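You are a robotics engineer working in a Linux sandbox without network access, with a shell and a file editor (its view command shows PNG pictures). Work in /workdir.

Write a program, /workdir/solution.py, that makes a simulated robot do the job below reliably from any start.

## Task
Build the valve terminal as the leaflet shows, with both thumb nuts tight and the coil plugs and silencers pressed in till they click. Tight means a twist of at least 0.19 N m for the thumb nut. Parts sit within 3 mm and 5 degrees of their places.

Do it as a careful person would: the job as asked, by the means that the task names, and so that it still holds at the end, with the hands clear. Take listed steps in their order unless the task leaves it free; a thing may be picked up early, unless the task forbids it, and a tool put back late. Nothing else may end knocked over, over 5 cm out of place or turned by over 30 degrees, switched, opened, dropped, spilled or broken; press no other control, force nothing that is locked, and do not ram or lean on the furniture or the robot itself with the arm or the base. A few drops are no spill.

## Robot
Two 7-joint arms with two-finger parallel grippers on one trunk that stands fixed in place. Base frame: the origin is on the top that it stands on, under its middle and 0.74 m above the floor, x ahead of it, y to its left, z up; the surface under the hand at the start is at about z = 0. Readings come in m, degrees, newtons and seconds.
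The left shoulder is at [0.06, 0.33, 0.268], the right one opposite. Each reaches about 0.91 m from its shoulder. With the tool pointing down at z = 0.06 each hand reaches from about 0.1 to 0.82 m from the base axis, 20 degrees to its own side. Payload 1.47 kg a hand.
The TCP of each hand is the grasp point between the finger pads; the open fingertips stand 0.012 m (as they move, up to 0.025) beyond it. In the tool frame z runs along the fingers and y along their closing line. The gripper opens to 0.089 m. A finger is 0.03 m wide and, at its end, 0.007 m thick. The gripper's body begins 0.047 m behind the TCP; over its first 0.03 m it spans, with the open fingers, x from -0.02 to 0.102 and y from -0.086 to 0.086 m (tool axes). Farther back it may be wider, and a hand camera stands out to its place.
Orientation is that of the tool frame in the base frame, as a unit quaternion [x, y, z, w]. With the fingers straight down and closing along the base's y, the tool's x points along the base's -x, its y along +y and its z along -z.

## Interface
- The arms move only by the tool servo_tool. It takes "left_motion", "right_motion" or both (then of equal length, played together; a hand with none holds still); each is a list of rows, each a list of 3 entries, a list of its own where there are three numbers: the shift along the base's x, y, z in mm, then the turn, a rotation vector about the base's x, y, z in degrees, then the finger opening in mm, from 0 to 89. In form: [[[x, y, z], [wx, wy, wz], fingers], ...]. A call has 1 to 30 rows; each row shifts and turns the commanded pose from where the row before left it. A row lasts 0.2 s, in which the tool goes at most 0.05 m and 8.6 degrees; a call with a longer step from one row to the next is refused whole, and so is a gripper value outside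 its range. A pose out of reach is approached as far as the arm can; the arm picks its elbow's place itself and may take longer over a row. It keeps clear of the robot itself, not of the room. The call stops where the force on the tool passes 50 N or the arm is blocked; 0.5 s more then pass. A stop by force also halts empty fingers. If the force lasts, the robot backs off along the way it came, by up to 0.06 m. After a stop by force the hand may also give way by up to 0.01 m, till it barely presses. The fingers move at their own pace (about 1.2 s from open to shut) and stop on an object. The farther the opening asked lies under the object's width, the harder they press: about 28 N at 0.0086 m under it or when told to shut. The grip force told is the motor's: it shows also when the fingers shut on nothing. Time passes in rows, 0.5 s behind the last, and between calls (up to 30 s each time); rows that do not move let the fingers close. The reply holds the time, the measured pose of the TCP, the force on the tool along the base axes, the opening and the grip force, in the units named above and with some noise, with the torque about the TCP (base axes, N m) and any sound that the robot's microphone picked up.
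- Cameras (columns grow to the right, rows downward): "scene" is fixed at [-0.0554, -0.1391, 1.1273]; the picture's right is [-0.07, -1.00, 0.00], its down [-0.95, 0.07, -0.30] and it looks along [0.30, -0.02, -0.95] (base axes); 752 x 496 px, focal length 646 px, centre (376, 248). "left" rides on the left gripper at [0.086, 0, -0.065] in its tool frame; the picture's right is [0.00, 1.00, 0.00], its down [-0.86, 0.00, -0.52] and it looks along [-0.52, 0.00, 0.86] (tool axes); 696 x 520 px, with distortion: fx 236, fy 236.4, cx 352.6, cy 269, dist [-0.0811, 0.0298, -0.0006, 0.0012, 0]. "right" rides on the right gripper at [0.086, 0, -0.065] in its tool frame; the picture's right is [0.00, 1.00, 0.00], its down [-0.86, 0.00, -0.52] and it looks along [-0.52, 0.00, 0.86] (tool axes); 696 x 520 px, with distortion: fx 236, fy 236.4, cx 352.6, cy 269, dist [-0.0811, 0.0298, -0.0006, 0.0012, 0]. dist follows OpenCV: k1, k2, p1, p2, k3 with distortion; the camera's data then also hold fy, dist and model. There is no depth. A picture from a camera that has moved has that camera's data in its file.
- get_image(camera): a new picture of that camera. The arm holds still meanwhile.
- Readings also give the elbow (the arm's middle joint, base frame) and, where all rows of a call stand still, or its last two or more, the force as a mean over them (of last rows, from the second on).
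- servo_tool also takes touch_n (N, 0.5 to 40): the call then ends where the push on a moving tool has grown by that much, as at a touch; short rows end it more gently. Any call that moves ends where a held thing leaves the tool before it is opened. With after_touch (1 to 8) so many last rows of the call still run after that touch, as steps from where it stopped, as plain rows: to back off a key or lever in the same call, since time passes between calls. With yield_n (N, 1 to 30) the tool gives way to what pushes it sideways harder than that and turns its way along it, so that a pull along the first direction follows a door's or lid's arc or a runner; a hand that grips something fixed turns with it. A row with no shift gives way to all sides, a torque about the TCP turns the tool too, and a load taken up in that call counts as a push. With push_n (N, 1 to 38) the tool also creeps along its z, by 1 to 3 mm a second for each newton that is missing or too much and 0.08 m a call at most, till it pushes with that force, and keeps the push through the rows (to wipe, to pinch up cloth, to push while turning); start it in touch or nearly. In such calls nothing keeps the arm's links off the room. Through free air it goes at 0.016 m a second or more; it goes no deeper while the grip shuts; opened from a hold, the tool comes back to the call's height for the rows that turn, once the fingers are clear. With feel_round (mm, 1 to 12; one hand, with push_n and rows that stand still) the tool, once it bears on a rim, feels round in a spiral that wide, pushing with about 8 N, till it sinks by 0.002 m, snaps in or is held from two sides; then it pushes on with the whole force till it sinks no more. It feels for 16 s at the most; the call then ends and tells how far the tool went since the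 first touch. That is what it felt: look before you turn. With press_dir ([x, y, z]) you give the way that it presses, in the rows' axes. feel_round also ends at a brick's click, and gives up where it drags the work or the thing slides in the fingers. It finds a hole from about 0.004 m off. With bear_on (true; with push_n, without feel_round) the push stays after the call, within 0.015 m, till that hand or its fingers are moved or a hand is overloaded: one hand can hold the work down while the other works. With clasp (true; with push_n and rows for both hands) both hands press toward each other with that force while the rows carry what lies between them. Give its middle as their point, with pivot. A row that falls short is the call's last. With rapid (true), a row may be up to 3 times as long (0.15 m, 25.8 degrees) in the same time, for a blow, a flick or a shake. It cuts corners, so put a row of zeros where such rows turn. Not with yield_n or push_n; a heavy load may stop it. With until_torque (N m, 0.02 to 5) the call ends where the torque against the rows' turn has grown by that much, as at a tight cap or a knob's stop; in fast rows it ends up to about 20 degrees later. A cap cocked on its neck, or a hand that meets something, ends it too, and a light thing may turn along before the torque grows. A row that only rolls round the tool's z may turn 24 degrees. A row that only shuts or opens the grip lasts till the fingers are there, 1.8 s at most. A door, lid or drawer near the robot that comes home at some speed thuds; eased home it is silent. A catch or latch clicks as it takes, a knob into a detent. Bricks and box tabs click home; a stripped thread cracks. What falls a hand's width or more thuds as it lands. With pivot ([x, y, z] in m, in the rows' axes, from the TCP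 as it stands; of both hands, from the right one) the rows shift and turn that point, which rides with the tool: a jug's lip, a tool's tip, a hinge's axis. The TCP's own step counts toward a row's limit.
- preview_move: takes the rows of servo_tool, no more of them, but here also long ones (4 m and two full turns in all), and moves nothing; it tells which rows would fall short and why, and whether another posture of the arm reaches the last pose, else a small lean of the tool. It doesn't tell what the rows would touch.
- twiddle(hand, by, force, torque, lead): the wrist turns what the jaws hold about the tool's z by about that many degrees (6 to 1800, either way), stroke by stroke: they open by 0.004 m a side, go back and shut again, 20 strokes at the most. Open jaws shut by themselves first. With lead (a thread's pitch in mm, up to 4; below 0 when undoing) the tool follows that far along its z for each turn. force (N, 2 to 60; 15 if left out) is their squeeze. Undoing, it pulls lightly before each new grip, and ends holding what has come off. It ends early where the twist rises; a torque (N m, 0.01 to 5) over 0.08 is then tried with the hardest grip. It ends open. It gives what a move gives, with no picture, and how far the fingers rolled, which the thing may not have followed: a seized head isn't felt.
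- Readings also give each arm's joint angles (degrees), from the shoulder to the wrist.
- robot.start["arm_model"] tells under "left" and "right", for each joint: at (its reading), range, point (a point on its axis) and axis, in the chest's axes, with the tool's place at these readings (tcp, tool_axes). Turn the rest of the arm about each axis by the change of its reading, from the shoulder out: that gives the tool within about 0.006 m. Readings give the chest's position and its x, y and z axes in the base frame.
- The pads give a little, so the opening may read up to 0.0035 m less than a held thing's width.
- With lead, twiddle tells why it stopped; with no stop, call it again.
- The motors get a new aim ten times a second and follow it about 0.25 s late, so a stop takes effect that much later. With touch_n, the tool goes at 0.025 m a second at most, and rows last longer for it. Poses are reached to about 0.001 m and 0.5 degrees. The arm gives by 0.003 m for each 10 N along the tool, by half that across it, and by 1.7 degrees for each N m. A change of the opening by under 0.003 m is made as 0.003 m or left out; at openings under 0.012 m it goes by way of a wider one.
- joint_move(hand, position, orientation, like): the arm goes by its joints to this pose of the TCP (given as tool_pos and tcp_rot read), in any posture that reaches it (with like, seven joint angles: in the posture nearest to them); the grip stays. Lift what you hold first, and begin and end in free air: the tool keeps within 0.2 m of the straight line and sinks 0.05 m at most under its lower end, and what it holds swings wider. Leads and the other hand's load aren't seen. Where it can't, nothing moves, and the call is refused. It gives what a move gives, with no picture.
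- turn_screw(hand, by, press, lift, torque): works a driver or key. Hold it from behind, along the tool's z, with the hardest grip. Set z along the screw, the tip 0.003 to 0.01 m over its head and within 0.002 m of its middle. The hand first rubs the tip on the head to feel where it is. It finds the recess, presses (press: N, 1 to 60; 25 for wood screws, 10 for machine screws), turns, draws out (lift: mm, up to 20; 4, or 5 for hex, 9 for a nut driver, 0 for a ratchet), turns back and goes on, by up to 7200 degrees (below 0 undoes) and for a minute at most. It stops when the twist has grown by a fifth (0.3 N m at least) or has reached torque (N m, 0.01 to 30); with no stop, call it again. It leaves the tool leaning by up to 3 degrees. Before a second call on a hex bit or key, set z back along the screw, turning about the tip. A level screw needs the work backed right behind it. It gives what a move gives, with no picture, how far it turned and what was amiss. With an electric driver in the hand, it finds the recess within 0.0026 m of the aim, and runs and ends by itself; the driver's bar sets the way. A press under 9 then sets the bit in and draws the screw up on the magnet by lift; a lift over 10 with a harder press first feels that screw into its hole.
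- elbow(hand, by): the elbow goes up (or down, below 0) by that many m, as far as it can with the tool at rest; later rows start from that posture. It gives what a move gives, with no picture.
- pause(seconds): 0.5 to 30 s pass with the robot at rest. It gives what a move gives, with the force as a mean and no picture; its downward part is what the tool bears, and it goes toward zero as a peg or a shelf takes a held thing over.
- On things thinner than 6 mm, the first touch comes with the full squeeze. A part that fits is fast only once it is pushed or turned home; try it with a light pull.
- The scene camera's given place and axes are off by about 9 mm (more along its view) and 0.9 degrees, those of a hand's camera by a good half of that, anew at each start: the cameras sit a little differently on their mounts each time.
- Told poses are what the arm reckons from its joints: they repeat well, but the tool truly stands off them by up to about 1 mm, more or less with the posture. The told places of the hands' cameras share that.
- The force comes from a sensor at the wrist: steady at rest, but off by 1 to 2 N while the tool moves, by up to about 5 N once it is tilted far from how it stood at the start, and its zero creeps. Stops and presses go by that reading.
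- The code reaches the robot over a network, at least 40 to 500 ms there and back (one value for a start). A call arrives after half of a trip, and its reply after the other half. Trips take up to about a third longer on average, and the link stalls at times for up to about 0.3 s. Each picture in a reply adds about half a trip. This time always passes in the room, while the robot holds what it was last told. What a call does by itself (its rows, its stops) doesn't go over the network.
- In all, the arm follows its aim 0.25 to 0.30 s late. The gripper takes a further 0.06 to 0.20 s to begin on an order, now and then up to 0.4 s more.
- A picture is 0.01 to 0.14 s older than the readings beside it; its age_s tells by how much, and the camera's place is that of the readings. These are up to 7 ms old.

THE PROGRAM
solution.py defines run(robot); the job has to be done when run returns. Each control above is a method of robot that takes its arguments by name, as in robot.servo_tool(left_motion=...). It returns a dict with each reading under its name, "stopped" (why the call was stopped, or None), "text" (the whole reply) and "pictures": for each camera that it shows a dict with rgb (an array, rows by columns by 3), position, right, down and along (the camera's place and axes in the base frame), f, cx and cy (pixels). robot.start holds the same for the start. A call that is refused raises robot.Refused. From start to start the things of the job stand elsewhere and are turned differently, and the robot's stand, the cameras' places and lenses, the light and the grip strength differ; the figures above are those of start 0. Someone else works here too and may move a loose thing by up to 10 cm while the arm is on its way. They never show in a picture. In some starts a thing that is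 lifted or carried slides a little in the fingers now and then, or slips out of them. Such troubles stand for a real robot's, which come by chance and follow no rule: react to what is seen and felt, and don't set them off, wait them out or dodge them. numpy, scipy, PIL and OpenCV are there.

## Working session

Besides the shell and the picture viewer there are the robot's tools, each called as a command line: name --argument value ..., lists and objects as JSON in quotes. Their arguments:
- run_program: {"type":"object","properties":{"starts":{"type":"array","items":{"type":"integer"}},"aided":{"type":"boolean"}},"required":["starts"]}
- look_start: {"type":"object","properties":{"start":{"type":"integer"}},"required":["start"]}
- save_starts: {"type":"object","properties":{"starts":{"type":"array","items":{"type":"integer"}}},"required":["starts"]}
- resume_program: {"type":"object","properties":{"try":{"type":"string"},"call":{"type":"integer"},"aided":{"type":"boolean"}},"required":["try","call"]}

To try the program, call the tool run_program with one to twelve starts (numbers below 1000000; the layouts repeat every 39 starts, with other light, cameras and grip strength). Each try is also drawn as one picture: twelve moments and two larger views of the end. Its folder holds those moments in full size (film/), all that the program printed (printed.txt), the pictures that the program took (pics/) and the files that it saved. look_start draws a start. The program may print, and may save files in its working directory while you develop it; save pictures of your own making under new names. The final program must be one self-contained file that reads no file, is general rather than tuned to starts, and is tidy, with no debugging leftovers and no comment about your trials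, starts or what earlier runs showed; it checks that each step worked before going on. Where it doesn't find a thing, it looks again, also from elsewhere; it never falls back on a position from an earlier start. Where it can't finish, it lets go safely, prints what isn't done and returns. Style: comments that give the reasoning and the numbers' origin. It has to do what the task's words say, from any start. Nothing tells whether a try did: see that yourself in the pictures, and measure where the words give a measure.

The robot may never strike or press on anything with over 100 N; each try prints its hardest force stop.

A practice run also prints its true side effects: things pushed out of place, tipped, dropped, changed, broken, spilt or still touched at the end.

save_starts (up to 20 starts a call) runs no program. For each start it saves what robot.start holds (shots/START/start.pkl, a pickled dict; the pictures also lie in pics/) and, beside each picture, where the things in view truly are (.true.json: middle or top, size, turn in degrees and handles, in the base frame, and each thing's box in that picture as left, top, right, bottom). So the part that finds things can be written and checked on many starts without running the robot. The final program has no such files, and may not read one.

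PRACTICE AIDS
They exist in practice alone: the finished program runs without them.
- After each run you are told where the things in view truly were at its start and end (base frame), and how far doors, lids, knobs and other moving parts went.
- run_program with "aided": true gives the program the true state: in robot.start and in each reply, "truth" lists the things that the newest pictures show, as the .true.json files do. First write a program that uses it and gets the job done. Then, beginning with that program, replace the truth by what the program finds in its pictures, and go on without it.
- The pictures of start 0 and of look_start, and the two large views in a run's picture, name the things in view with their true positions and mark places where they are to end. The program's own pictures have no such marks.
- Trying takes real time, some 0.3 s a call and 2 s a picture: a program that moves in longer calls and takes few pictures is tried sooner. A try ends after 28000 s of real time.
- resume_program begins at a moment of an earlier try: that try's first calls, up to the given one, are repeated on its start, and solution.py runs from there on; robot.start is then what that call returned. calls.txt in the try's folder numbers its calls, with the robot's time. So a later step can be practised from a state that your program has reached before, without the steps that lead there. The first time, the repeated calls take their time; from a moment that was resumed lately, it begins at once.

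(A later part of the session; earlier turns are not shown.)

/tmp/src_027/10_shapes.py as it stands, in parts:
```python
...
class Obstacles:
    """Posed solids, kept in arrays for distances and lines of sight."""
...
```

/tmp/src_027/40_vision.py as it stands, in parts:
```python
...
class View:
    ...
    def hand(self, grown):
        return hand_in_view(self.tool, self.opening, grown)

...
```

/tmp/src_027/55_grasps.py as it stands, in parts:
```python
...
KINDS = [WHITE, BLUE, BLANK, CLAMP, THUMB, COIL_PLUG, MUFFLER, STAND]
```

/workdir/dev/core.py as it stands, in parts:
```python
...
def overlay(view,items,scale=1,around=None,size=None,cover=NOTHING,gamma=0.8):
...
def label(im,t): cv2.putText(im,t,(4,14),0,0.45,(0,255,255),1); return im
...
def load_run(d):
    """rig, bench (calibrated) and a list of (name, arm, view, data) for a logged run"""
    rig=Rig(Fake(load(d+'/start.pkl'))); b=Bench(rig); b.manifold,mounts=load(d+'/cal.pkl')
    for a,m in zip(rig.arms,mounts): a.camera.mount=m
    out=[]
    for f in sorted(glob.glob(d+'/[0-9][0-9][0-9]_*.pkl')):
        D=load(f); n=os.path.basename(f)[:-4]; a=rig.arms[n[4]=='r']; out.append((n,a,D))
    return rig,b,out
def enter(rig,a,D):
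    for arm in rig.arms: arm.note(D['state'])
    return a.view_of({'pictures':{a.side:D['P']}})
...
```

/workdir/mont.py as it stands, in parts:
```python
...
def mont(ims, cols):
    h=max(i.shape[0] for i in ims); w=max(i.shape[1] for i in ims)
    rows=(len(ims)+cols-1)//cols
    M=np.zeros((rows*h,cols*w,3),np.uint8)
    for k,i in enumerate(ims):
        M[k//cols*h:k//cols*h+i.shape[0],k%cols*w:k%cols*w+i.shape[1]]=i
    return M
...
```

```bash
cd /workdir; show(){ n=$(grep -n "$2" runs/028_start$1/log.txt | sed -n ${5:-1}p | cut -d: -f1); echo "=== $1 $2 @$n"; sed -n "$((n-$3)),$((n+$4))p" runs/028_start$1/log.txt | cut -c1-290; }; show 44 "passed its limit" 14 16; show 41 "SAY making room" 9 4;  show 41 "SAY making room" 7 8 2
```

```text
=== 44 passed its limit @797
  #558 1442s joint r  [ 104.4 -421.9  102.7] F [0.3 0.  0. ] w 38.0 T [0.01 0.05 0.03] q [ 33  45 -94 154  27  96 145] dR    dq 2.5
  #559 PIC 102_r by look_again
   obs 15 things 0.5s  +coil (99,-407,9|21,90 s1.1 t2.8)
  #560 1444s servo r  [ 104.3 -421.3  103. ] F [ 0.3 -0.3  0.2] w 38.0 T [0.02 0.04 0.01] q [ 32  45 -94 154  27  96 146] dR    
  #561 1447s servo r {'touch_n': 8} [ 104.6 -421.2   53.4] F [ 0.5 -0.2  0.1] w 38.0 T [0.01 0.04 0.03] q [ 22  45 -79 154  34  88 145] dR    
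  #562 1449s servo r {'touch_n': 8} [ 104.6 -421.9   27.9] F [ 0.3 -0.1  0.2] w 38.0 T [0.   0.03 0.02] q [ 16  47 -72 153  38  84 144] dR    
  #563 PIC 103_r by pick
   low 0.83 [ 0.08 -0.15 -0.02] truth [('l plug', array([ 0.1, -0.7,  0.2]), 87.0, 90)]
  #564 1451s servo r  [ 104.8 -421.8   27.9] F [ 0.7 -0.1  0.1] w 18.0 T [0.01 0.07 0.07] q [ 16  47 -72 153  38  84 144] dR    
   hold vs plan [ 0.46  0.   -0.17 -0.    0.04  0.  ]
  #565 1452s servo r  [ 104.5 -421.5   33.4] F [0.2 0.1 0.1] w 18.0 T [-0.02  0.02  0.01] q [ 17  45 -73 153  36  84 145] dR   {'right hand out of reach, approached as far as the arm can': "row 1 (row 1: the arm would meet the robot's body; short by 0.003 m and 0.0 degrees)"} 
SAY fitting the coil plug in station 3: the hand did not get through (out of reach)
  #566 1454s servo r  [ 104.6 -421.7   33.3] F [0.4 0.1 0.1] w 18.0 T [-0.03  0.05  0.04] q [ 17  45 -73 153  36  84 145] dR   {'right hand out of reach, approached as far as the arm can': "row 1 (row 1: the arm would meet the robot's body; short by 0.008 m and 0.0 degrees)"} 
  #567 1455s servo r  [ 104.6 -421.7   33.3] F [0.7 0.  0.1] w 18.0 T [-0.01  0.07  0.06] q [ 17  45 -73 153  36  84 145] dR   {'right hand out of reach, approached as far as the arm can': "row 1 (row 1: the arm would meet the robot's body; short by 0.023 m and 0.0 degrees)"} 
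  #568 1457s joint r  [ 176.3 -419.3   48.6] F [ 0.5 -1.8  0.6] w 18.0 T [ 0.09  0.01 -0.2 ] q [ 39  29 -47 145   1  78 143] dR  stopped (right hand): the force on the tool passed its limit at 60 N ( {'stops so far': '1, the hardest at 60 N'} dq 8.3
  #569 1458s servo r  [ 176.3 -418.7   72.8] F [ 0.6  0.  -0.3] w 18.0 T [ 0.01  0.08 -0.04] q [ 42  24 -51 146  -3  82 145] dR   {'stops so far': '1, the hardest at 60 N'} 
  #570 1460s servo r  [ 175.9 -419.   103.1] F [ 0.7 -0.1 -0.3] w 18.0 T [ 0.02  0.1  -0.04] q [ 45  16 -55 146  -7  88 149] dR   {'stops so far': '1, the hardest at 60 N'} 
  #571 1462s joint r  [ 173.1 -409.2  134.1] F [0.7 0.2 0.3] w 18.0 T [ 0.02  0.02 -0.02] q [ 50   6 -56 147 -12  95 154] dR   {'stops so far': '1, the hardest at 60 N'} dq 0.4
  #572 1463s joint r  [ 233.6 -355.9  122.5] F [ 0.2  0.  -0.1] w 18.0 T [ 0.03  0.04 -0.03] q [ 54   0 -31 148 -22  89 156] dR   {'stops so far': '1, the hardest at 60 N'} dq 7.0
  #573 1465s joint r  [ 275.4 -254.6  132.9] F [ 0.6 -0.1  0.5] w 18.0 T [ 0.12  0.06 -0.07] q [ 45  -6   8 149 -32  83 157] dR   {'stops so far': '1, the hardest at 60 N'} dq 0.6
  #574 1467s joint r  [ 254.3 -126.3  159.1] F [0.5 0.1 0.4] w 18.0 T [ 0.08  0.09 -0.06] q [ 41 -12  42 151 -42  77 158] dR   {'stops so far': '1, the hardest at 60 N'} dq 0.7
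  #575 1468s joint r  [332.9 -26.9 167.4] F [ 0.2 -0.1  0.6] w 18.0 T [0.05 0.1  0.01] q [ 28  -7  47 150 -78  60 159] dR   {'stops so far': '1, the hardest at 60 N'} dq 0.6
  #576 1470s joint r  [338.8  47.8 147.2] F [0.3 0.  0.4] w 18.0 T [0.   0.08 0.01] q [  24   -2   43  149 -114   44  159] dR   {'stops so far': '1, the hardest at 60 N'} dq 10.7
  #577 1472s joint r  [307.6  57.8 102.9] F [ 0.4 -0.1  0.1] w 18.0 T [0.01 0.05 0.05] q [   2    2   58  148 -151   27  160] dR   {'stops so far': '1, the hardest at 60 N'} dq 2.2
  #578 PIC 104_r by set_down
   measure 1.00 [-0.21  0.08  0.42  0.    0.   -0.  ] truth [('l plug', array([-1. ,  0.5,  0.7]), -177.0, 90)]
  #579 1476s servo r {'touch_n': 8} [307.6  57.5  52.9] F [ 0.5 -0.3  0.5] w 18.0 T [0.   0.09 0.07] q [   5   17   53  150 -152   41  153] dR   {'stops so far': '1, the hardest at 60 N'} 
  #580 1477s servo r {'touch_n': 5} [308.2  57.8  34.1] F [ 0.5 -0.2  0.4] w 18.0 T [0.   0.07 0.06] q [   6   23   51  150 -154   45  152] dR   {'stops so far': '1, the hardest at 60 N'} 
  #581 1479s servo r {'touch_n': 3} [307.5  58.4  28.4] F [ 0.1 -0.3  1.1] w 18.0 T [0.   0.05 0.05] q [   7   24   50  149 -154   47  151] dR  stopped in row 6 (right hand): the force on the tool changed by as muc {'stops so far': '1, the hardest at 60 N'} 
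  #582 1481s servo r  [307.9  57.5  28.5] F [0.6 0.1 0.5] w 38.4 T [-0.03  0.1   0.04] q [   7   24   50  150 -155   47  152] dR   {'stops so far': '1, the hardest at 60 N'} 
  #583 1482s servo r  [307.2  57.3  53.7] F [0.5 0.3 0.2] w 38.4 T [0.   0.06 0.03] q [   4   17   54  150 -152   41  153] dR   {'stops so far': '1, the hardest at 60 N'} 
=== 41 SAY making room @52
  #33 95s joint r  [ 383.8 -540.3  370.4] F [-0.4  0.3  0. ] w 41.6 T [-0.04 -0.07  0.01] q [-47 -16  17 109  -5  89  -6] dR    dq 1.0
  #34 97s joint r  [ 479.9 -230.   327. ] F [-0.9  0.7 -0.5] w 41.6 T [-0.12 -0.13  0.03] q [-22  -6  40 105  -8  85 -14] dR    dq 5.8
  #35 99s joint r  [298.2  76.3 295.7] F [-0.5  0.8  0.1] w 41.6 T [-0.12 -0.07  0.  ] q [ 15   4  51 102 -12  81 -21] dR    dq 1.0
  #36 100s joint r  [296.4 195.5 242.2] F [-0.5  0.1 -0.5] w 41.6 T [-0.01 -0.07  0.  ] q [ 27  31  55  85 -30  79 -24] dR    dq 0.5
  #37 102s joint r  [266.4 295.3 121.6] F [-0.9  0.5 -0.4] w 41.6 T [-0.07 -0.12  0.01] q [ 40  57  56  69 -46  76 -28] dR    dq 2.7
  #38 PIC 008_r by look_again
   obs 15 things 4.5s  +white(337,419,30|-169,0 s1.2 t2.7) +blue (230,260,30|-152,0 s0.8 t2.0)
  #39 106s servo r  [261.  291.3 112.5] F [-0.5  0.5 -0.1] w 41.6 T [-0.07 -0.07  0.01] q [ 39  56  55  72 -46  73 -24] dR    
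  #40 109s servo r {'touch_n': 8} [239.4 268.7  76.2] F [ 0.  -0.7  3. ] w 41.6 T [-0.14 -0.08  0.03] q [ 36  54  55  84 -47  66 -20] dR  stopped in row 3 (right hand): the force on the tool changed by as muc  
SAY making room: the hand did not get through (stopped in row 3 (right hand): the force on the tool changed by as much as was asked)
  #41 111s servo r  [239.1 269.2  99.1] F [-0.6  0.4 -0.4] w 41.6 T [-0.06 -0.1   0.  ] q [ 35  53  56  83 -45  68 -20] dR    
  #42 112s servo r  [239.4 269.  168.9] F [-0.5  0.   0.2] w 41.6 T [-0.01 -0.09  0.  ] q [ 36  48  58  79 -40  75 -23] dR    
  #43 PIC 009_r by recover
   obs 15 things 4.5s  +blue (230,259,30|-151,0 s1.1 t2.2?)
=== 41 SAY making room @91
  #63 158s joint r  [ 425.1 -414.6  342.2] F [-0.5  0.6 -0.2] w 41.1 T [-0.09 -0.08  0.01] q [-28 -20  14 118   1  82  57] dR    dq 0.6
  #64 160s joint r  [490.  -98.8 241.5] F [-0.7  0.2 -0.5] w 41.1 T [-0.03 -0.11  0.01] q [  4   5  27 110  -9  68 102] dR    dq 6.2
  #65 163s joint r  [232.  214.4 111.9] F [-0.6  0.  -0.4] w 41.1 T [ 0.   -0.08  0.01] q [ 48  29  28 101 -17  54 145] dR    dq 0.6
  #66 PIC 013_r by look_again
   low 0.92 [-0.46 -0.3   0.02] truth [(' valve', array([0.8, 0.4, 0.4]), -151.0, 0)]
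  #67 165s servo r  [259.  287.1 107.3] F [-0.4  0.  -0.5] w 41.1 T [-0.01 -0.06  0.01] q [ 55  45  25  76 -20  64 144] dR    
  #68 168s servo r {'touch_n': 8} [240.1 268.1  76. ] F [-0.2 -0.1  2.7] w 41.1 T [-0.11 -0.05  0.02] q [ 55  42  24  86 -20  56 146] dR  stopped in row 3 (right hand): the force on the tool changed by as muc  
SAY making room: the hand did not get through (stopped in row 3 (right hand): the force on the tool changed by as much as was asked)
  #69 170s servo r  [239.8 268.2  99.4] F [-0.2  0.4 -0.5] w 41.1 T [-0.05 -0.03  0.  ] q [ 54  40  25  86 -19  58 146] dR    
  #70 171s servo r  [251.2 279.6 118.6] F [-0.5 -0.2 -0.3] w 41.1 T [ 0.04 -0.08  0.  ] q [ 55  42  25  80 -18  63 144] dR    
  #71 PIC 014_r by recover
   obs 15 things 1.9s  +blue (230,259,30|-151,0 s1.4 t2.4?) +coil (169,150,9|69,90 s1.1 t2.6)
AGAIN making room 171s
  #72 176s servo r  [251.4 279.5 118.5] F [-0.6  0.   0. ] w 88.9 T [-0.01 -0.1   0.  ] q [ 55  42  25  79 -18  63 144] dR    
  #73 178s joint r  [272.4 235.1 158.1] F [-0.6  0.   0. ] w 88.9 T [ 0.   -0.08  0.  ] q [ 69  29   0  89   0  62 100] dR    dq 0.4
  #74 PIC 015_r by visit
```

```bash
cd /workdir && show(){ n=$(grep -n "$2" runs/028_start$1/log.txt | sed -n ${5:-1}p | cut -d: -f1); echo "=== $1 $2 @$n"; sed -n "$((n-$3)),$((n+$4))p" runs/028_start$1/log.txt | sed -E 's/ T \[[^]]*\]//; s/ q \[[^]]*\]//' | cut -c1-230; }; show 43 "SAY making room: the hand" 7 4; show 42 "does not go in" 34 0; show 92 "does not go in" 34 0
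```

```text
=== 43 SAY making room: the hand @131
  #88 246s joint l  [440.  112.9 179.8] F [-0.1  0.3  0.1] w 57.0 dR    dq 4.2
  #89 248s joint l  [235.  -71.7 101.6] F [0.1 0.1 0.1] w 57.0 dR    dq 2.8
  #90 PIC 018_l by look_again
   obs 15 things 1.8s  +thumb(237,-120,9|172,0 s1.3 t2.7) +silen(235,-70,8|-0,93 s1.3 t2.5)
  #91 253s servo l  [235.3 -71.4 101.8] F [ 0.1 -0.1  0. ] w 57.0 dR    
  #92 256s servo l {'touch_n': 8} [234.9 -70.7  50.9] F [-0.1  0.   0.1] w 57.0 dR    
  #93 258s servo l {'touch_n': 8} [235.3 -72.4  32.5] F [0.1 0.3 1. ] w 57.0 dR  stopped in row 6 (left hand): the force on the tool changed by as much  
SAY making room: the hand did not get through (stopped in row 6 (left hand): the force on the tool changed by as much as was asked)
  #94 260s servo l  [235.1 -72.3  57.2] F [-0.1 -0.1 -0.1] w 57.0 dR    
  #95 262s servo l  [235.3 -72.2  97.5] F [0.  0.2 0.1] w 57.0 dR    
  #96 PIC 019_l by recover
   obs 15 things 1.1s  +silen(236,-70,8|-1,93 s1.3 t2.5?)
=== 42 does not go in @404
  #265 445s servo r {'touch_n': 8} [287.9  32.6 121.6] F [ 0.  0. -1.] w 14.0 dR    
  #266 446s servo r {'touch_n': 8} [288.2  32.9 118.1] F [ 0.  -0.2 -1. ] w 14.0 dR    
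  #267 PIC 051_r by aim
   measure 0.82 [-0.   -0.    0.03 -0.    0.2  -0.01] truth [('mp bar', array([-2.1, -0.9,  0.1]), 90.0, 0)]
   manifold [ 1.66  0.27  0.39 -0.04  0.14 -0.14]
  #268 448s servo r {'touch_n': 8} [288.1  32.5 112.2] F [ 0.1 -0.1 -0.7] w 14.0 dR    
  #269 450s servo r {'touch_n': 5} [288.3  33.3 110.3] F [-0.5 -0.4  1.6] w 14.0 dR [-0.5 -0.2 -0.1] stopped in row 4 (right hand): the force on the tool changed by as muc  
  #270 458s servo r {'push_n': 8, 'feel_round': 3} [287.9  37.2  86.8] F [ 0.2 -1.2  1.5] w 14.0 dR [-0.2 -0.2  0.4] stopped in row 3 (right hand): it sank and bears again, or is held fro {'the right tool went since the first touc
  #271 459s servo r  [288.   37.4  87.3] F [ 0.  -0.2 -0.8] w 14.0 dR [-0.3 -0.3  0.4]   
  #272 460s servo r  [288.   37.4  87.3] F [ 0.2 -0.3 -0.6] w 14.0 dR [-0.3 -0.3  0.4]   
SEAT clamp bar False from [-0.01 -0.56 25.04 -0.03 -0.22 -0.1 ] to [-0.11  4.34  0.14 -0.27 -0.3   0.38]
  #273 462s servo r  [287.8  37.4 116.9] F [-0.1 -0.1 -1. ] w 14.0 dR [-0.3 -0.3  0.4]   
  #274 463s servo r {'touch_n': 8} [288.2  32.8 117.5] F [-0.2 -0.3 -0.9] w 14.0 dR [ 0.2  0.2 -0.3]   
  #275 PIC 052_r by aim
   measure 0.82 [-0.   -0.02 -0.05  0.    0.54  0.05] truth [('mp bar', array([-1.7, -0.4,  0.2]), 90.0, 1)]
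   manifold [ 1.65  0.21  0.5  -0.05  0.1  -0.13]
  #276 465s servo r {'touch_n': 8} [288.2  31.8 112.2] F [-0.1 -0.5 -0.9] w 14.0 dR [ 0.8 -0.1 -0.1]   
  #277 466s servo r {'touch_n': 5} [288.5  33.8 109.6] F [-0.5 -0.3 -0.1] w 14.0 dR [-0.2 -0.  -0.3] stopped in row 4 (right hand): the force on the tool changed by as muc  
  #278 471s servo r {'push_n': 8, 'feel_round': 3} [286.7  38.2 100.8] F [ 0.2 -0.1  0.4] w 14.0 dR [-4.7  0.1 -0.5] stopped in row 3 (right hand): it sank and bears again, or is held fro {'the right tool went since the first touc
  #279 473s servo r  [286.8  38.4 101.3] F [-0.3  0.  -1.1] w 14.0 dR [-4.7  0.1 -0.5]   
  #280 474s servo r  [286.8  38.4 101.4] F [-0.1  0.1 -1. ] w 14.0 dR [-4.7  0.1 -0.5]   
SEAT clamp bar False from [ 0.09 -1.   25.32  0.25 -0.02 -0.16] to [-1.31  5.6  14.52 -4.69  0.06 -0.48]
  #281 475s servo r  [287.   38.3 116.2] F [-0.3  0.2 -1.1] w 14.0 dR [-4.6 -0.  -0.5]   
  #282 476s servo r {'touch_n': 8} [287.7  33.1 115.9] F [ 0.2 -0.4 -0.7] w 14.0 dR [ 0.2 -0.3 -0. ]   
  #283 PIC 053_r by aim
   measure 0.83 [-0.   -0.01  0.09  0.    1.56  0.01] truth [('mp bar', array([-1.3, -0.9, -0.6]), 90.0, 1)]
   manifold [ 1.62  0.2   0.38 -0.    0.16 -0.15]
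  #284 478s servo r {'touch_n': 8} [287.9  32.7 110.3] F [ 0.1  0.  -1. ] w 14.0 dR [ 1.6 -0.   0. ]   
  #285 480s servo r {'touch_n': 5} [288.1  33.  109.3] F [-0.5 -0.3  0.5] w 14.0 dR [-0.3  0.   0. ] stopped in row 4 (right hand): the force on the tool changed by as muc  
  #286 485s servo r {'push_n': 8, 'feel_round': 3} [286.9  36.8 100.1] F [-0.3  0.2  0.9] w 14.0 dR [-2.6 -0.5 -0.3] stopped in row 3 (right hand): it sank and bears again, or is held fro {'the right tool went since the first touc
  #287 486s servo r  [286.9  36.9 100.6] F [ 0.   0.5 -1.1] w 14.0 dR [-2.6 -0.5 -0.3]   
  #288 487s servo r  [286.8  36.9 100.7] F [ 0.   0.2 -1.2] w 14.0 dR [-2.6 -0.5 -0.3]   
SEAT clamp bar False from [-0.18  0.5  24.46 -0.05 -0.08  0.01] to [-1.28  4.7  14.86 -2.56 -0.47 -0.32]
  #289 488s servo r  [286.7  37.1 115.8] F [ 0.2  0.  -1.2] w 14.0 dR [-2.6 -0.5 -0.3]   
SAY fitting the clamp bar: the clamp bar does not go in
=== 92 does not go in @359
  #234 425s servo l {'touch_n': 8} [287.5  32.9 121.9] F [-0.1  0.1 -0.7] w 13.9 dR    
  #235 426s servo l {'touch_n': 8} [287.6  32.9 117.6] F [-0.5  0.  -0.7] w 13.9 dR    
  #236 PIC 044_l by aim
   measure 0.87 [ 0.   -0.02 -0.1   0.    0.05 -0.01] truth [('mp bar', array([ 0. , -3.6, -0. ]), 90.0, 0)]
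   manifold [-0.23  0.01 -0.18 -0.15  0.01 -0.  ]
  #237 428s servo l {'touch_n': 8} [287.6  32.8 111.8] F [-0.4  0.1 -0.6] w 13.9 dR    
  #238 430s servo l {'touch_n': 5} [288.   32.6 109.7] F [-0.4 -0.3  0. ] w 13.9 dR [-0.3 -0.  -0.1] stopped in row 4 (left hand): the force on the tool changed by as much  
  #239 438s servo l {'push_n': 8, 'feel_round': 3} [287.7  36.7  86.3] F [-0.6  0.2  1.2] w 13.9 dR [ 0.7 -0.  -0.2] stopped in row 3 (left hand): it sank and bears again, or is held from {'the left tool went since the first touch
  #240 440s servo l  [287.8  36.7  86.9] F [-0.6  0.  -0.5] w 13.9 dR [ 0.7 -0.  -0.2]   
  #241 441s servo l  [287.9  36.7  86.9] F [-0.2 -0.1 -0.8] w 13.9 dR [ 0.7 -0.  -0.2]   
SEAT clamp bar False from [ 0.38  0.57 25.04 -0.31 -0.01 -0.08] to [ 0.68  4.47  0.14  0.66 -0.02 -0.24]
  #242 443s servo l  [287.9  36.4 117.2] F [-0.2  0.1 -1.1] w 13.9 dR [ 0.7 -0.2 -0.2]   
  #243 444s servo l {'touch_n': 8} [287.6  32.3 116.4] F [ 0.1  0.  -0.8] w 13.9 dR [-0.2 -0.2 -0.2]   
  #244 PIC 045_l by aim
   measure 0.86 [0.   0.05 0.01 0.   0.73 0.  ] truth [('mp bar', array([-0.1, -3.6,  0.6]), 90.0, 1)]
   manifold [-0.05 -0.28  0.01 -0.13  0.01  0.  ]
  #245 446s servo l {'touch_n': 8} [286.9  31.4 111.2] F [-0.3  0.  -0.5] w 13.9 dR [ 0.5 -0.  -0.2]   
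  #246 448s servo l {'touch_n': 5} [288.1  31.2 109.3] F [-0.6  0.1  1.9] w 13.9 dR [-0.2 -0.  -0.2] stopped in row 4 (left hand): the force on the tool changed by as much  
  #247 465s servo l {'push_n': 8, 'feel_round': 3} [287.7  28.1 107.7] F [ 0.9 -0.4  6. ] w 13.9 dR [-0.1 -0.2 -0.9]  {'the left tool went since the first touch': [-0.0001, -0.0031, -0.0014]} 
  #248 467s servo l  [286.8  28.3 107.9] F [-0.7 -0.4  4.5] w 13.9 dR [-0.3 -0.3 -0.1]   
  #249 468s servo l  [286.8  28.7 108.4] F [-0.2  0.3 -1. ] w 13.9 dR [-0.2 -0.3  0.1]   
SEAT clamp bar False from [-0.55 -0.26 24.72 -0.24 -0.01 -0.25] to [-0.65 -2.96 21.92 -0.16 -0.26  0.07]
  #250 470s servo l  [286.7  29.1 116.3] F [-0.4 -0.2 -0.9] w 13.9 dR [-0.2 -0.3  0.1]   
  #251 471s servo l {'touch_n': 8} [287.8  32.2 116.6] F [-0.1  0.3 -1. ] w 13.9 dR [0.  0.2 0.1]   
  #252 PIC 046_l by aim
   measure 0.85 [-0.    0.04 -0.64 -0.    0.14 -0.01] truth [('mp bar', array([ 0.3, -3.8,  1.3]), 90.0, 1)]
   manifold [-0.28 -0.2   0.06 -0.12  0.01  0.01]
  #253 474s servo l {'touch_n': 8} [287.2  31.9 110.7] F [-0.5  0.1 -0.8] w 13.9 dR [ 0.4 -0.   0.1]   
  #254 475s servo l {'touch_n': 5} [287.3  31.3 107.7] F [-0.1  0.2 -0.2] w 13.9 dR [-0.3 -0.3  0.1] stopped in row 5 (left hand): the force on the tool changed by as much  
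  #255 484s servo l {'push_n': 8, 'feel_round': 3} [288.4  36.2  85.5] F [-0.8  0.1  0.5] w 13.9 dR [ 0.9 -0.  -0.1] stopped in row 3 (left hand): it sank and bears again, or is held from {'the left tool went since the first touch
  #256 486s servo l  [288.5  36.1  86.1] F [-0.4  0.2 -0.7] w 13.9 dR [ 0.9 -0.  -0.1]   
  #257 487s servo l  [288.4  36.2  85.8] F [-0.3  0.2 -1. ] w 13.9 dR [ 0.9 -0.  -0.1]   
SEAT clamp bar False from [-0.05  0.21 24.91  0.25 -0.01  0.08] to [ 1.15  4.51  0.01  0.9  -0.01 -0.08]
  #258 489s servo l  [288.5  36.  116. ] F [-0.5  0.  -0.9] w 13.9 dR [ 0.9 -0.  -0.1]   
SAY fitting the clamp bar: the clamp bar does not go in
```

```bash
cd /workdir && for d in runs/028_* runs/027_*; do awk -v d=${d##*start} '/^PICK clamp/ {p=1; s=d" "$0} p&&/^   low/ {s=s"\n    "$0} p&&/hold vs/ {s=s"\n    "$0} p&&/measure/ {s=s"\n    "$0; } p&&/^SEAT|^AGAIN/ {print s"\n    "$0; p=0}' $d/log.txt | sed -E "s/\[\('mp bar', array\(//; s/real [0-9]+//; s/from \[[^]]*\]//; s/\(' valve[^)]*\)[^)]*\),?//g" | cut -c1-140; done | grep -v "^$" | awk '/PICK/ {print; next} /low/ {l=$0} /measure/ && !m {m=$0} /SEAT|AGAIN/ {print l; print m; print; l=""; m=""}' | head -150
```

```text
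40 PICK clamp bar [204. -31.   5.] left fits cost 0 2 17 


    AGAIN fitting the clamp bar 395s
40 PICK clamp bar [217.  26.   5.] left fits cost 0 24 16 


    AGAIN fitting the clamp bar 400s
40 PICK clamp bar [207. -29.   5.] left fits cost 0 1 16 
       low 0.97 [-0.41 -0.07  0.31] truth [ 0.1, -0.7, -0.4]), 81.0, 0)]
       measure 0.94 [ 0.02  0.51 -0.4   0.    0.18  0.14] truth [-0.2,  0.4, -0.8]), 90.0, 0)]
    SEAT clamp bar True  to [-0.41 -0.62  0.66 -0.08 -0.07 -0.19]
41 PICK clamp bar [228.  60.   5.] left STAGE to [301. 490.   0.] cost 32 14 7 
       low 1.00 [ 0.11  0.14 -0.03] truth [-1.2,  0.5, -0. ]), -95.0, 0)]
       measure 0.97 [-0.   -0.38 -0.08 -0.    0.1   0.1 ] truth [ 0.3, -0.2,  0.4]), 90.0, 0)]
    AGAIN fitting the clamp bar 516s
41 PICK clamp bar [302. 489.   5.] left fits cost 0 13 17 
       low 0.97 [-0.33  0.12  0.  ] truth [ 0.3, -0.3, -0.1]), 90.0, 0)]
       measure 0.97 [ 0.   -0.12 -0.33 -0.   -0.34  0.02] truth [-0.5,  1.2, -0.2]), -90.0, 0)]
    SEAT clamp bar True  to [ 0.24 -0.22  0.12  0.29 -0.22  0.18]
42 PICK clamp bar [218. 174.   5.] right fits cost 0 9 19 
       low 0.93 [-0.57  0.04  0.04] truth [-0.4,  4. , -0.1]), -91.0, 0)]
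       measure 0.82 [-0.   -1.65  0.04 -0.    0.19 -0.08] truth [-2.2, -0.6, -0.5]), 90.0, 0)]
    SEAT clamp bar False  to [-0.11  4.34  0.14 -0.27 -0.3   0.38]
42 PICK clamp bar [218. 175.   5.] right fits cost 0 9 19 
       low 0.96 [-0.42  0.19  0.03] truth [ 0.2,  0.8, -0.1]), -91.0, 0)]
       measure 0.91 [ 0.02 -1.67  0.02 -0.    0.32 -0.07] truth [-1.8,  1.7,  0.2]), 90.0, 0)]
    SEAT clamp bar True  to [ 0.26  0.51  0.04 -0.26 -0.01 -0.1 ]
43 PICK clamp bar [210.  50.   5.] left fits cost 0 26 17 
       low 0.97 [-0.39  0.05 -0.09] truth [-0.1,  0.1,  0. ]), -89.0, 0)]
       measure 0.95 [-0.01  0.15 -0.25  0.    0.15  0.14] truth [-0.1,  0.7,  0.4]), -90.0, 0)]
    SEAT clamp bar True  to [-0.16 -0.43  0.41 -0.06 -0.19  0.11]
44 PICK clamp bar [ 362. -178.    5.] left STAGE to [421. 210.   0.] cost 0 34 3 


    AGAIN making room 129s
44 PICK clamp bar [ 362. -178.    5.] left STAGE to [421. 210.   0.] cost 25 30 2 
       low 0.96 [-0.29 -0.5   0.25] truth [ 0. ,  0.2, -0.3]), 93.0, 0)]
       measure 0.83 [-0.    1.11  0.11  0.   -0.48 -0.04] truth [ 0.4, -1.3, -0.7]), 90.0, 0)]
    AGAIN making room 169s
44 PICK clamp bar [420. 209.   5.] left fits cost 0 2 17 
       low 0.98 [-0.38 -0.33  0.09] truth [ 0.2,  0.2, -0.1]), 90.0, 0)]
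       measure 0.87 [ 0.    1.02  0.27 -0.    0.58 -0.01] truth [ 0.7, -0.9,  0.6]), 90.0, 0)]
    SEAT clamp bar True  to [-1.12 -0.87 -0.54  0.58 -0.42 -0.13]
50 PICK clamp bar [277. 270.   5.] right STAGE to [260. 409.   0.] cost 32 2 29 
       low 1.00 [ 0.23  0.09 -0.06] truth [1.4, 0.7, 0. ]), -179.0, 0)]

    AGAIN fitting the clamp bar 365s
50 PICK clamp bar [287. 286.   5.] right fits cost 0 10 20 
       low 0.98 [ 0.28  0.2  -0.05] truth [ 0.2,  0.1, -0.1]), 179.0, 180)]
       measure 0.93 [-0.   -0.31 -0.02 -0.    0.06  0.08] truth [-0. ,  1.7, -0.4]), 90.0, 180)]
    SEAT clamp bar True  to [-0.52 -0.01 -0.15  0.26 -0.17  0.11]
51 PICK clamp bar [ 92. 141.   5.] right fits cost 6 18 17 
       low 1.00 [ 0.38 -0.78  0.3 ] truth [-0.4, -0.9, -0.4]), -153.0, 0)]
       measure 0.98 [ 0.    0.6   0.08  0.    1.16 -0.06] truth [ 0.2, -1.1, -0.2]), -90.0, 0)]
    SEAT clamp bar True  to [ 0.41  0.58 -1.03  0.64  0.01 -0.24]
52 PICK clamp bar [216.  87.   5.] right fits cost 6 24 17 
       low 1.00 [-0.17 -0.16  0.04] truth [-0.3,  0.3, -0.1]), -99.0, 0)]
       measure 1.00 [ 0.   -0.05 -0.21  0.    0.08  0.08] truth [-0.4,  0.2, -0.4]), -90.0, 0)]
    SEAT clamp bar True  to [ 0.31  0.7  -0.35  0.22 -0.02  0.02]
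57 PICK clamp bar [209. 151.   5.] right fits cost 6 20 17 
       low 1.00 [ 0.44 -0.69 -0.06] truth [-0.4, -0.1,  0. ]), -89.0, 0)]
       measure 0.98 [-0.    1.25 -0.39 -0.    0.23 -0.14] truth [-0.5, -0.3, -0.3]), -90.0, 0)]
    SEAT clamp bar True  to [ 0.87 -0.1   0.12  0.28  0.06 -0.01]
92 PICK clamp bar [231.  66.   5.] left STAGE to [419. 470.   0.] cost 45 26 1 
       low 0.83 [ 0.06  0.54 -0.24] truth [0. , 1. , 0.2]), -95.0, 0)]
       measure 0.80 [ 0.02 -0.57  0.1  -0.09  0.17 -0.19] truth [-0.2,  1.5,  0.8]), -90.0, 0)]
    AGAIN fitting the clamp bar 400s
92 PICK clamp bar [420. 469.   5.] left fits cost 0 2 16 
       low 0.94 [-0.02 -0.71  0.11] truth [ 1. ,  4. , -0.2]), -90.0, 0)]
       measure 0.89 [ 0.   -0.92  0.2  -0.    0.23 -0.2 ] truth [ 0., -4., -0.]), 90.0, 0)]
    SEAT clamp bar False  to [ 0.68  4.47  0.14  0.66 -0.02 -0.24]
92 PICK clamp bar [400. 489.   5.] left fits cost 0 2 17 
       low 0.93 [-0.47 -0.3   0.18] truth [ 0.8,  2.7, -0.2]), -90.0, 0)]
       measure 0.89 [ 0.   -0.92  0.25 -0.    0.13 -0.18] truth [-0.1, -1.7,  0.4]), 90.0, 0)]
    SEAT clamp bar True  to [ 0.05  3.03  0.01  0.51 -0.04 -0.24]
93 PICK clamp bar [304. 263.   5.] left STAGE to [332. 559.   0.] cost 45 26 1 
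       low 0.93 [-1.07 -0.9  -0.27] truth [1.4, 0.6, 0.2]), -138.0, 0)]
       measure 0.94 [ 5.04 -0.46  6.11 -0.06  4.87 -0.11] truth [-0.1,  0.3, -0.4]), -135.0, 5)]
    AGAIN fitting the clamp bar 648s
93 PICK clamp bar [333. 559.   5.] left fits cost 0 3 30 
       low 0.97 [-0.01 -0.05  0.12] truth [ 0.5,  0.8, -0.1]), -135.0, 0)]
       measure 0.96 [ 0.01 -0.74  0.03 -0.    0.4   0.05] truth [-0.9, -0.1,  0.1]), 45.0, 0)]
    SEAT clamp bar True  to [ 0.6  -0.73 -0.18 -0.02  0.23  0.  ]
94 PICK clamp bar [173. 113.   5.] right fits cost 6 2 31 
       low 1.00 [ 0.6   0.09 -0.03] truth [-1.4,  0. , -0. ]), -170.0, 0)]

    AGAIN fitting the clamp bar 500s
94 PICK clamp bar [171. 115.   5.] right fits cost 6 1 30 
       low 1.00 [ 0.28 -0.19  0.05] truth [-1.3, -0.3, -0.1]), -170.0, 0)]
       measure 0.98 [-0.    1.29 -0.12 -0.    0.22  0.02] truth [-0.9, -0.2, -0.6]), -90.0, 1)]
    SEAT clamp bar True  to [ 0.27  0.43 -0.01  0.34 -0.11  0.04]
39 PICK clamp bar [ 161. -525.    5.] right STAGE to [400. 210.   0.] cost 22 4 6 
       low 1.00 [-0.09  0.06  0.43] truth [ 0.9, -0.4, -0.5]), -57.0, 0)]
       measure 0.95 [-0.05  0.03 -0.24  0.02  0.    0.05] truth [ 1.9, -0.9, -0.2]), -90.0, 0)]
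    AGAIN fitting the clamp bar 444s
39 PICK clamp bar [398. 209.   5.] left fits cost 0 3 17 
       low 0.97 [ 0.29  0.2  -0.17] truth [-0.7, -0.7, -0.3]), -90.0, 0)]
       measure 0.89 [ 0.    0.68 -0.11  0.    0.36 -0.06] truth [-0.5, -0.9, -0.2]), -90.0, 0)]
    SEAT clamp bar True  to [-0.08 -0.85  0.81 -0.11  0.21  0.1 ]
45 PICK clamp bar [331. 174.   5.] left fits cost 0 15 17 
       low 0.97 [ 0.05 -0.05 -0.04] truth [ 0.7, -0.8, -0. ]), 80.0, 0)]
       measure 0.92 [-0.    0.72  0.23 -0.    1.6  -0.12] truth [ 0.3,  0. , -2.1]), -90.0, 2)]
    SEAT clamp bar True  to [-1.88 -1.    0.52  0.54 -0.77  0.26]
46 PICK clamp bar [153. 192.   5.] right fits cost 6 8 17 
       low 1.00 [ 0.03 -0.69  0.04] truth [-1.2,  1.5, -0.1]), 94.0, 0)]
       measure 0.98 [-0.   -0.42  0.4   0.   -4.41 -0.08] truth [ 0. ,  2. , -2.2]), 90.0, 4)]
    SEAT clamp bar True  to [-1.21 -1.37  1.3   1.51 -0.5  -0.85]
47 PICK clamp bar [ 105. -180.    5.] left STAGE to [420. 290.   0.] cost 22 6 1 
       low 0.98 [-0.09  0.08  0.26] truth [ 0.3, -0.4, -0.3]), -152.0, 0)]
       measure 0.91 [-0.05 -0.5  -0.24 -0.02 -0.16 -0.03] truth [ 0.5,  1.5, -0.8]), -90.0, 0)]
    AGAIN fitting the clamp bar 519s
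47 PICK clamp bar [419. 292.   6.] left fits cost 0 4 17 
       low 0.99 [ 0.03 -0.26 -0.  ] truth [ 0.4,  0.1, -0.7]), -90.0, 0)]
       measure 0.86 [ 0.   -0.47  0.04 -0.    0.4  -0.07] truth [ 0.3, -0.1, -0.5]), 90.0, 0)]
    SEAT clamp bar True  to [ 0.38 -0.4   0.75  0.19 -0.06  0.26]
48 PICK clamp bar [216. 132.   5.] right fits cost 6 14 17 
       low 0.99 [-0.13 -0.08  0.25] truth [-0.3, -0.3, -0.3]), -103.0, 0)]
       measure 0.82 [-0.    0.92 -0.39  0.   -0.17 -0.1 ] truth [-1.2, -1.6, -0.6]), -90.0, 0)]
    SEAT clamp bar True  to [ 0.28  0.53  0.46 -0.05 -0.01  0.11]
49 PICK clamp bar [156. 153.   5.] right fits cost 6 1 16 
       low 1.00 [-0.24 -0.12 -0.09] truth [ 1. , -0.7,  0. ]), 87.0, 0)]
       measure 0.91 [ 0.    0.34  0.51  0.   -0.26  0.02] truth [ 0.8, -2.1, -1.7]), 90.0, 2)]
    SEAT clamp bar True  to [-0.46 -0.56 -0.35 -0.99 -0.61 -0.21]
53 PICK clamp bar [233.  68.   5.] left STAGE to [221. 511.   0.] cost 45 32 7 
       low 0.11 [ 0.16  0.03 -0.02] truth []

    AGAIN making room 110s
53 PICK clamp bar [191. 100.   5.] right fits cost 0 2 19 
       low 0.98 [ 0.41 -0.19 -0.09] truth [-0.7, -1.7,  0. ]), -87.0, 0)]
       measure 0.82 [-0.01  1.28  0.1   0.   -0.88 -0.06] truth [ 1.4, -0.2,  0.5]), 90.0, 0)]
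    SEAT clamp bar True  to [-0.9  -2.8   0.41  4.01 -0.22  0.68]
54 PICK clamp bar [305. 264.   5.] left STAGE to [332. 559.   0.] cost 45 25 1 
       low 0.93 [-0.61 -0.92 -0.27] truth [1. , 0.8, 0.2]), -138.0, 0)]
       measure 0.84 [ 0.1   0.18  0.46 -0.06  0.08 -0.13] truth [1.3, 2.3, 0.2]), -135.0, 1)]
    AGAIN fitting the clamp bar 441s
54 PICK clamp bar [330. 557.   5.] left fits cost 0 2 29 
       low 0.98 [0.13 0.31 0.16] truth [-0. ,  0.9, -0.2]), -135.0, 0)]
       measure 0.92 [ 0.   -0.06  0.34 -0.    0.08 -0.1 ] truth [0.2, 0.1, 0.4]), 45.0, 0)]
    SEAT clamp bar True  to [-0.06 -0.31 -0.47 -0.01  0.06 -0.22]
55 PICK clamp bar [172. 116.   5.] right fits cost 6 2 31 
       low 0.96 [ 0.07 -0.41  0.12] truth [ 0. , -0.6, -0.2]), -170.0, 0)]
       measure 0.94 [-0.    0.91 -0.46  0.    0.45 -0.03] truth [-1.5, -0.4, -1.1]), -90.0, 0)]
    SEAT clamp bar True  to [0.55 0.09 0.37 0.44 0.04 0.22]
56 PICK clamp bar [178.  -2.   5.] left fits cost 0 3 17 
       low 0.99 [-0.11 -0.04  0.11] truth [-0.4,  1.1, -0.2]), -111.0, 0)]
       measure 0.87 [ 0.01 -0.79 -0.19 -0.    0.16 -0.11] truth [-0.2,  0.6, -0.7]), -90.0, 0)]
    SEAT clamp bar True  to [ 0.64 -0.17 -0.28 -0.03 -0.07  0.08]
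57 PICK clamp bar [210. 151.   5.] right fits cost 6 21 17 
       low 1.00 [ 0.07 -0.45 -0.09] truth [-0.1, -0.3,  0. ]), -89.0, 0)]
```

```bash
cd /workdir && sed -n '/^class Shape/,/^class Obst/p' src/10_shapes.py; grep -n "PIC.*by aim\|PICK clamp" runs/028_start50/log.txt | sed -n '/PICK clamp/,+2p' | head; OMP_NUM_THREADS=1 python dev/t62.py 028_start92:044 028_start42:051 028_start52:$(grep -A25 "PICK clamp" runs/028_start52/log.txt | grep -m1 "by aim" | awk '{print $3}') >/dev/null; cat > dev/t64.py <<'E'
from core import *
KK={k.name:k for k in KINDS}; ims=[]
for c in sys.argv[1:]:
    s,pic=c.split(':'); rig,b,out=load_run('runs/'+s)
    n,a,D=[o for o in out if o[0].startswith(pic)][0]; v=enter(rig,a,D)
    k=KK[D['hold'][0]]; pose=v.tool@D['hold'][1]; cover=Obstacles(v.hand(0))
    im=overlay(v,[(k.shape,pose)],1.5,None,None,cover,0.7); ims.append(label(im[:,330:730].copy(),c))
cv2.imwrite('v/out.png',mont(ims,4))
E
p(){ grep -A40 "PICK clamp.*fits" runs/028_start$1/log.txt | grep -m1 "by aim" | awk '{print $3}'; }; OMP_NUM_THREADS=1 python dev/t64.py 028_start92:044 028_start42:051 028_start52:$(p 52) 028_start50:$(p 50)
```

```text
class Shape:
    """A rigid thing made of solids, with points along its edges and over its faces for matching pictures."""

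    def __init__(self, name, solids, spacing=1.0):
        self.name, self.solids = name, solids
        low = np.min([s.centre - s.half for s in solids], 0)
        high = np.max([s.centre + s.half for s in solids], 0)
        self.bounds = box(*zip(low, high))
        self.middle = self.bounds.centre
        self.own = Obstacles((np.eye(4), s) for s in solids)
        painted = [(index, solid) for index, solid in enumerate(solids) if solid.colour]

        edges = np.array([np.append(row, index) for index, solid in painted for row in edge_samples(solid, spacing)])
        self.edge_points, self.edge_sides = edges[:, :3], edges[:, 3:9].reshape(-1, 2, 3)
        self.edge_solid = edges[:, 9].astype(int)
        is_corner = (self.edge_sides[:, 0] * self.edge_sides[:, 1]).sum(1) < 0.5
        self.edge_rounding = np.array([solid.rounding for solid in solids])[self.edge_solid] * is_corner

        patch = sum(8 * solid.half @ np.roll(solid.half, 1) for _, solid in painted) / 450  # about that many points in all
        faces = [(row, list(PALETTE).index(solid.colour)) for _, solid in painted for row in face_samples(solid, patch)]
        rows, self.face_colours = map(np.array, zip(*faces))
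        self.face_points, self.face_areas = rows[:, :3], rows[:, 3:]

    def around(self, point, radius):
        """The same shape with only its edges near a point, which becomes its middle."""
        near, keep = copy.copy(self), length(self.edge_points - point) < radius
        for name in ("edge_points", "edge_sides", "edge_solid", "edge_rounding"):
            setattr(near, name, getattr(self, name)[keep])
        near.middle = point
        return near

    def _unhidden(self):
        lifted = self.face_points + 0.2 * unit(self.face_areas)
        return np.array([~self.own.hide(self.middle + 2000 * way, lifted) | (self.face_areas @ way < 0) for way in BEARINGS])

    def facing(self, eyes):
        """For some eyes in the shape's frame: each face point's area times the eye's height over its face; 0 if hidden."""
        over = eyes @ self.face_areas.T - (self.face_points * self.face_areas).sum(1)
        return over.clip(0) * self._unhidden[((eyes - self.middle) @ BEARINGS.T).argmax(1)]

    def outline(self, eye):
        """The visible outline of each solid from an eye in the shape's frame: points, outward ways, solids."""
        facing = (self.edge_sides @ eye - np.einsum("nsi,ni->ns", self.edge_sides, self.edge_points)) > 0
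        rows = np.flatnonzero(facing[:, 0] != facing[:, 1])
        points, sides = self.edge_points[rows], self.edge_sides[rows]
        outward = unit(np.cross(np.cross(sides[:, 0], sides[:, 1]), points - eye))
        outward *= np.sign((outward * sides.sum(1)).sum(1))[:, None]
        points = points + self.edge_rounding[rows, None] * (outward - sides.sum(1))
        seen = ~np.any([self.own.hide(eye, points + aside * outward - unit(points - eye), -0.05, self.edge_solid[rows])
                        for aside in (-0.3, 0.7)], 0)
        return points[seen], outward[seen], self.edge_solid[rows][seen], np.cross(sides[:, 0], sides[:, 1])[seen]
277:PICK clamp bar [277. 270.   5.] right STAGE to [260. 409.   0.] cost 32 2 29 real 597
323:PICK clamp bar [287. 286.   5.] right fits cost 0 10 20 real 663
342:  #240 PIC 048_r by aim
```

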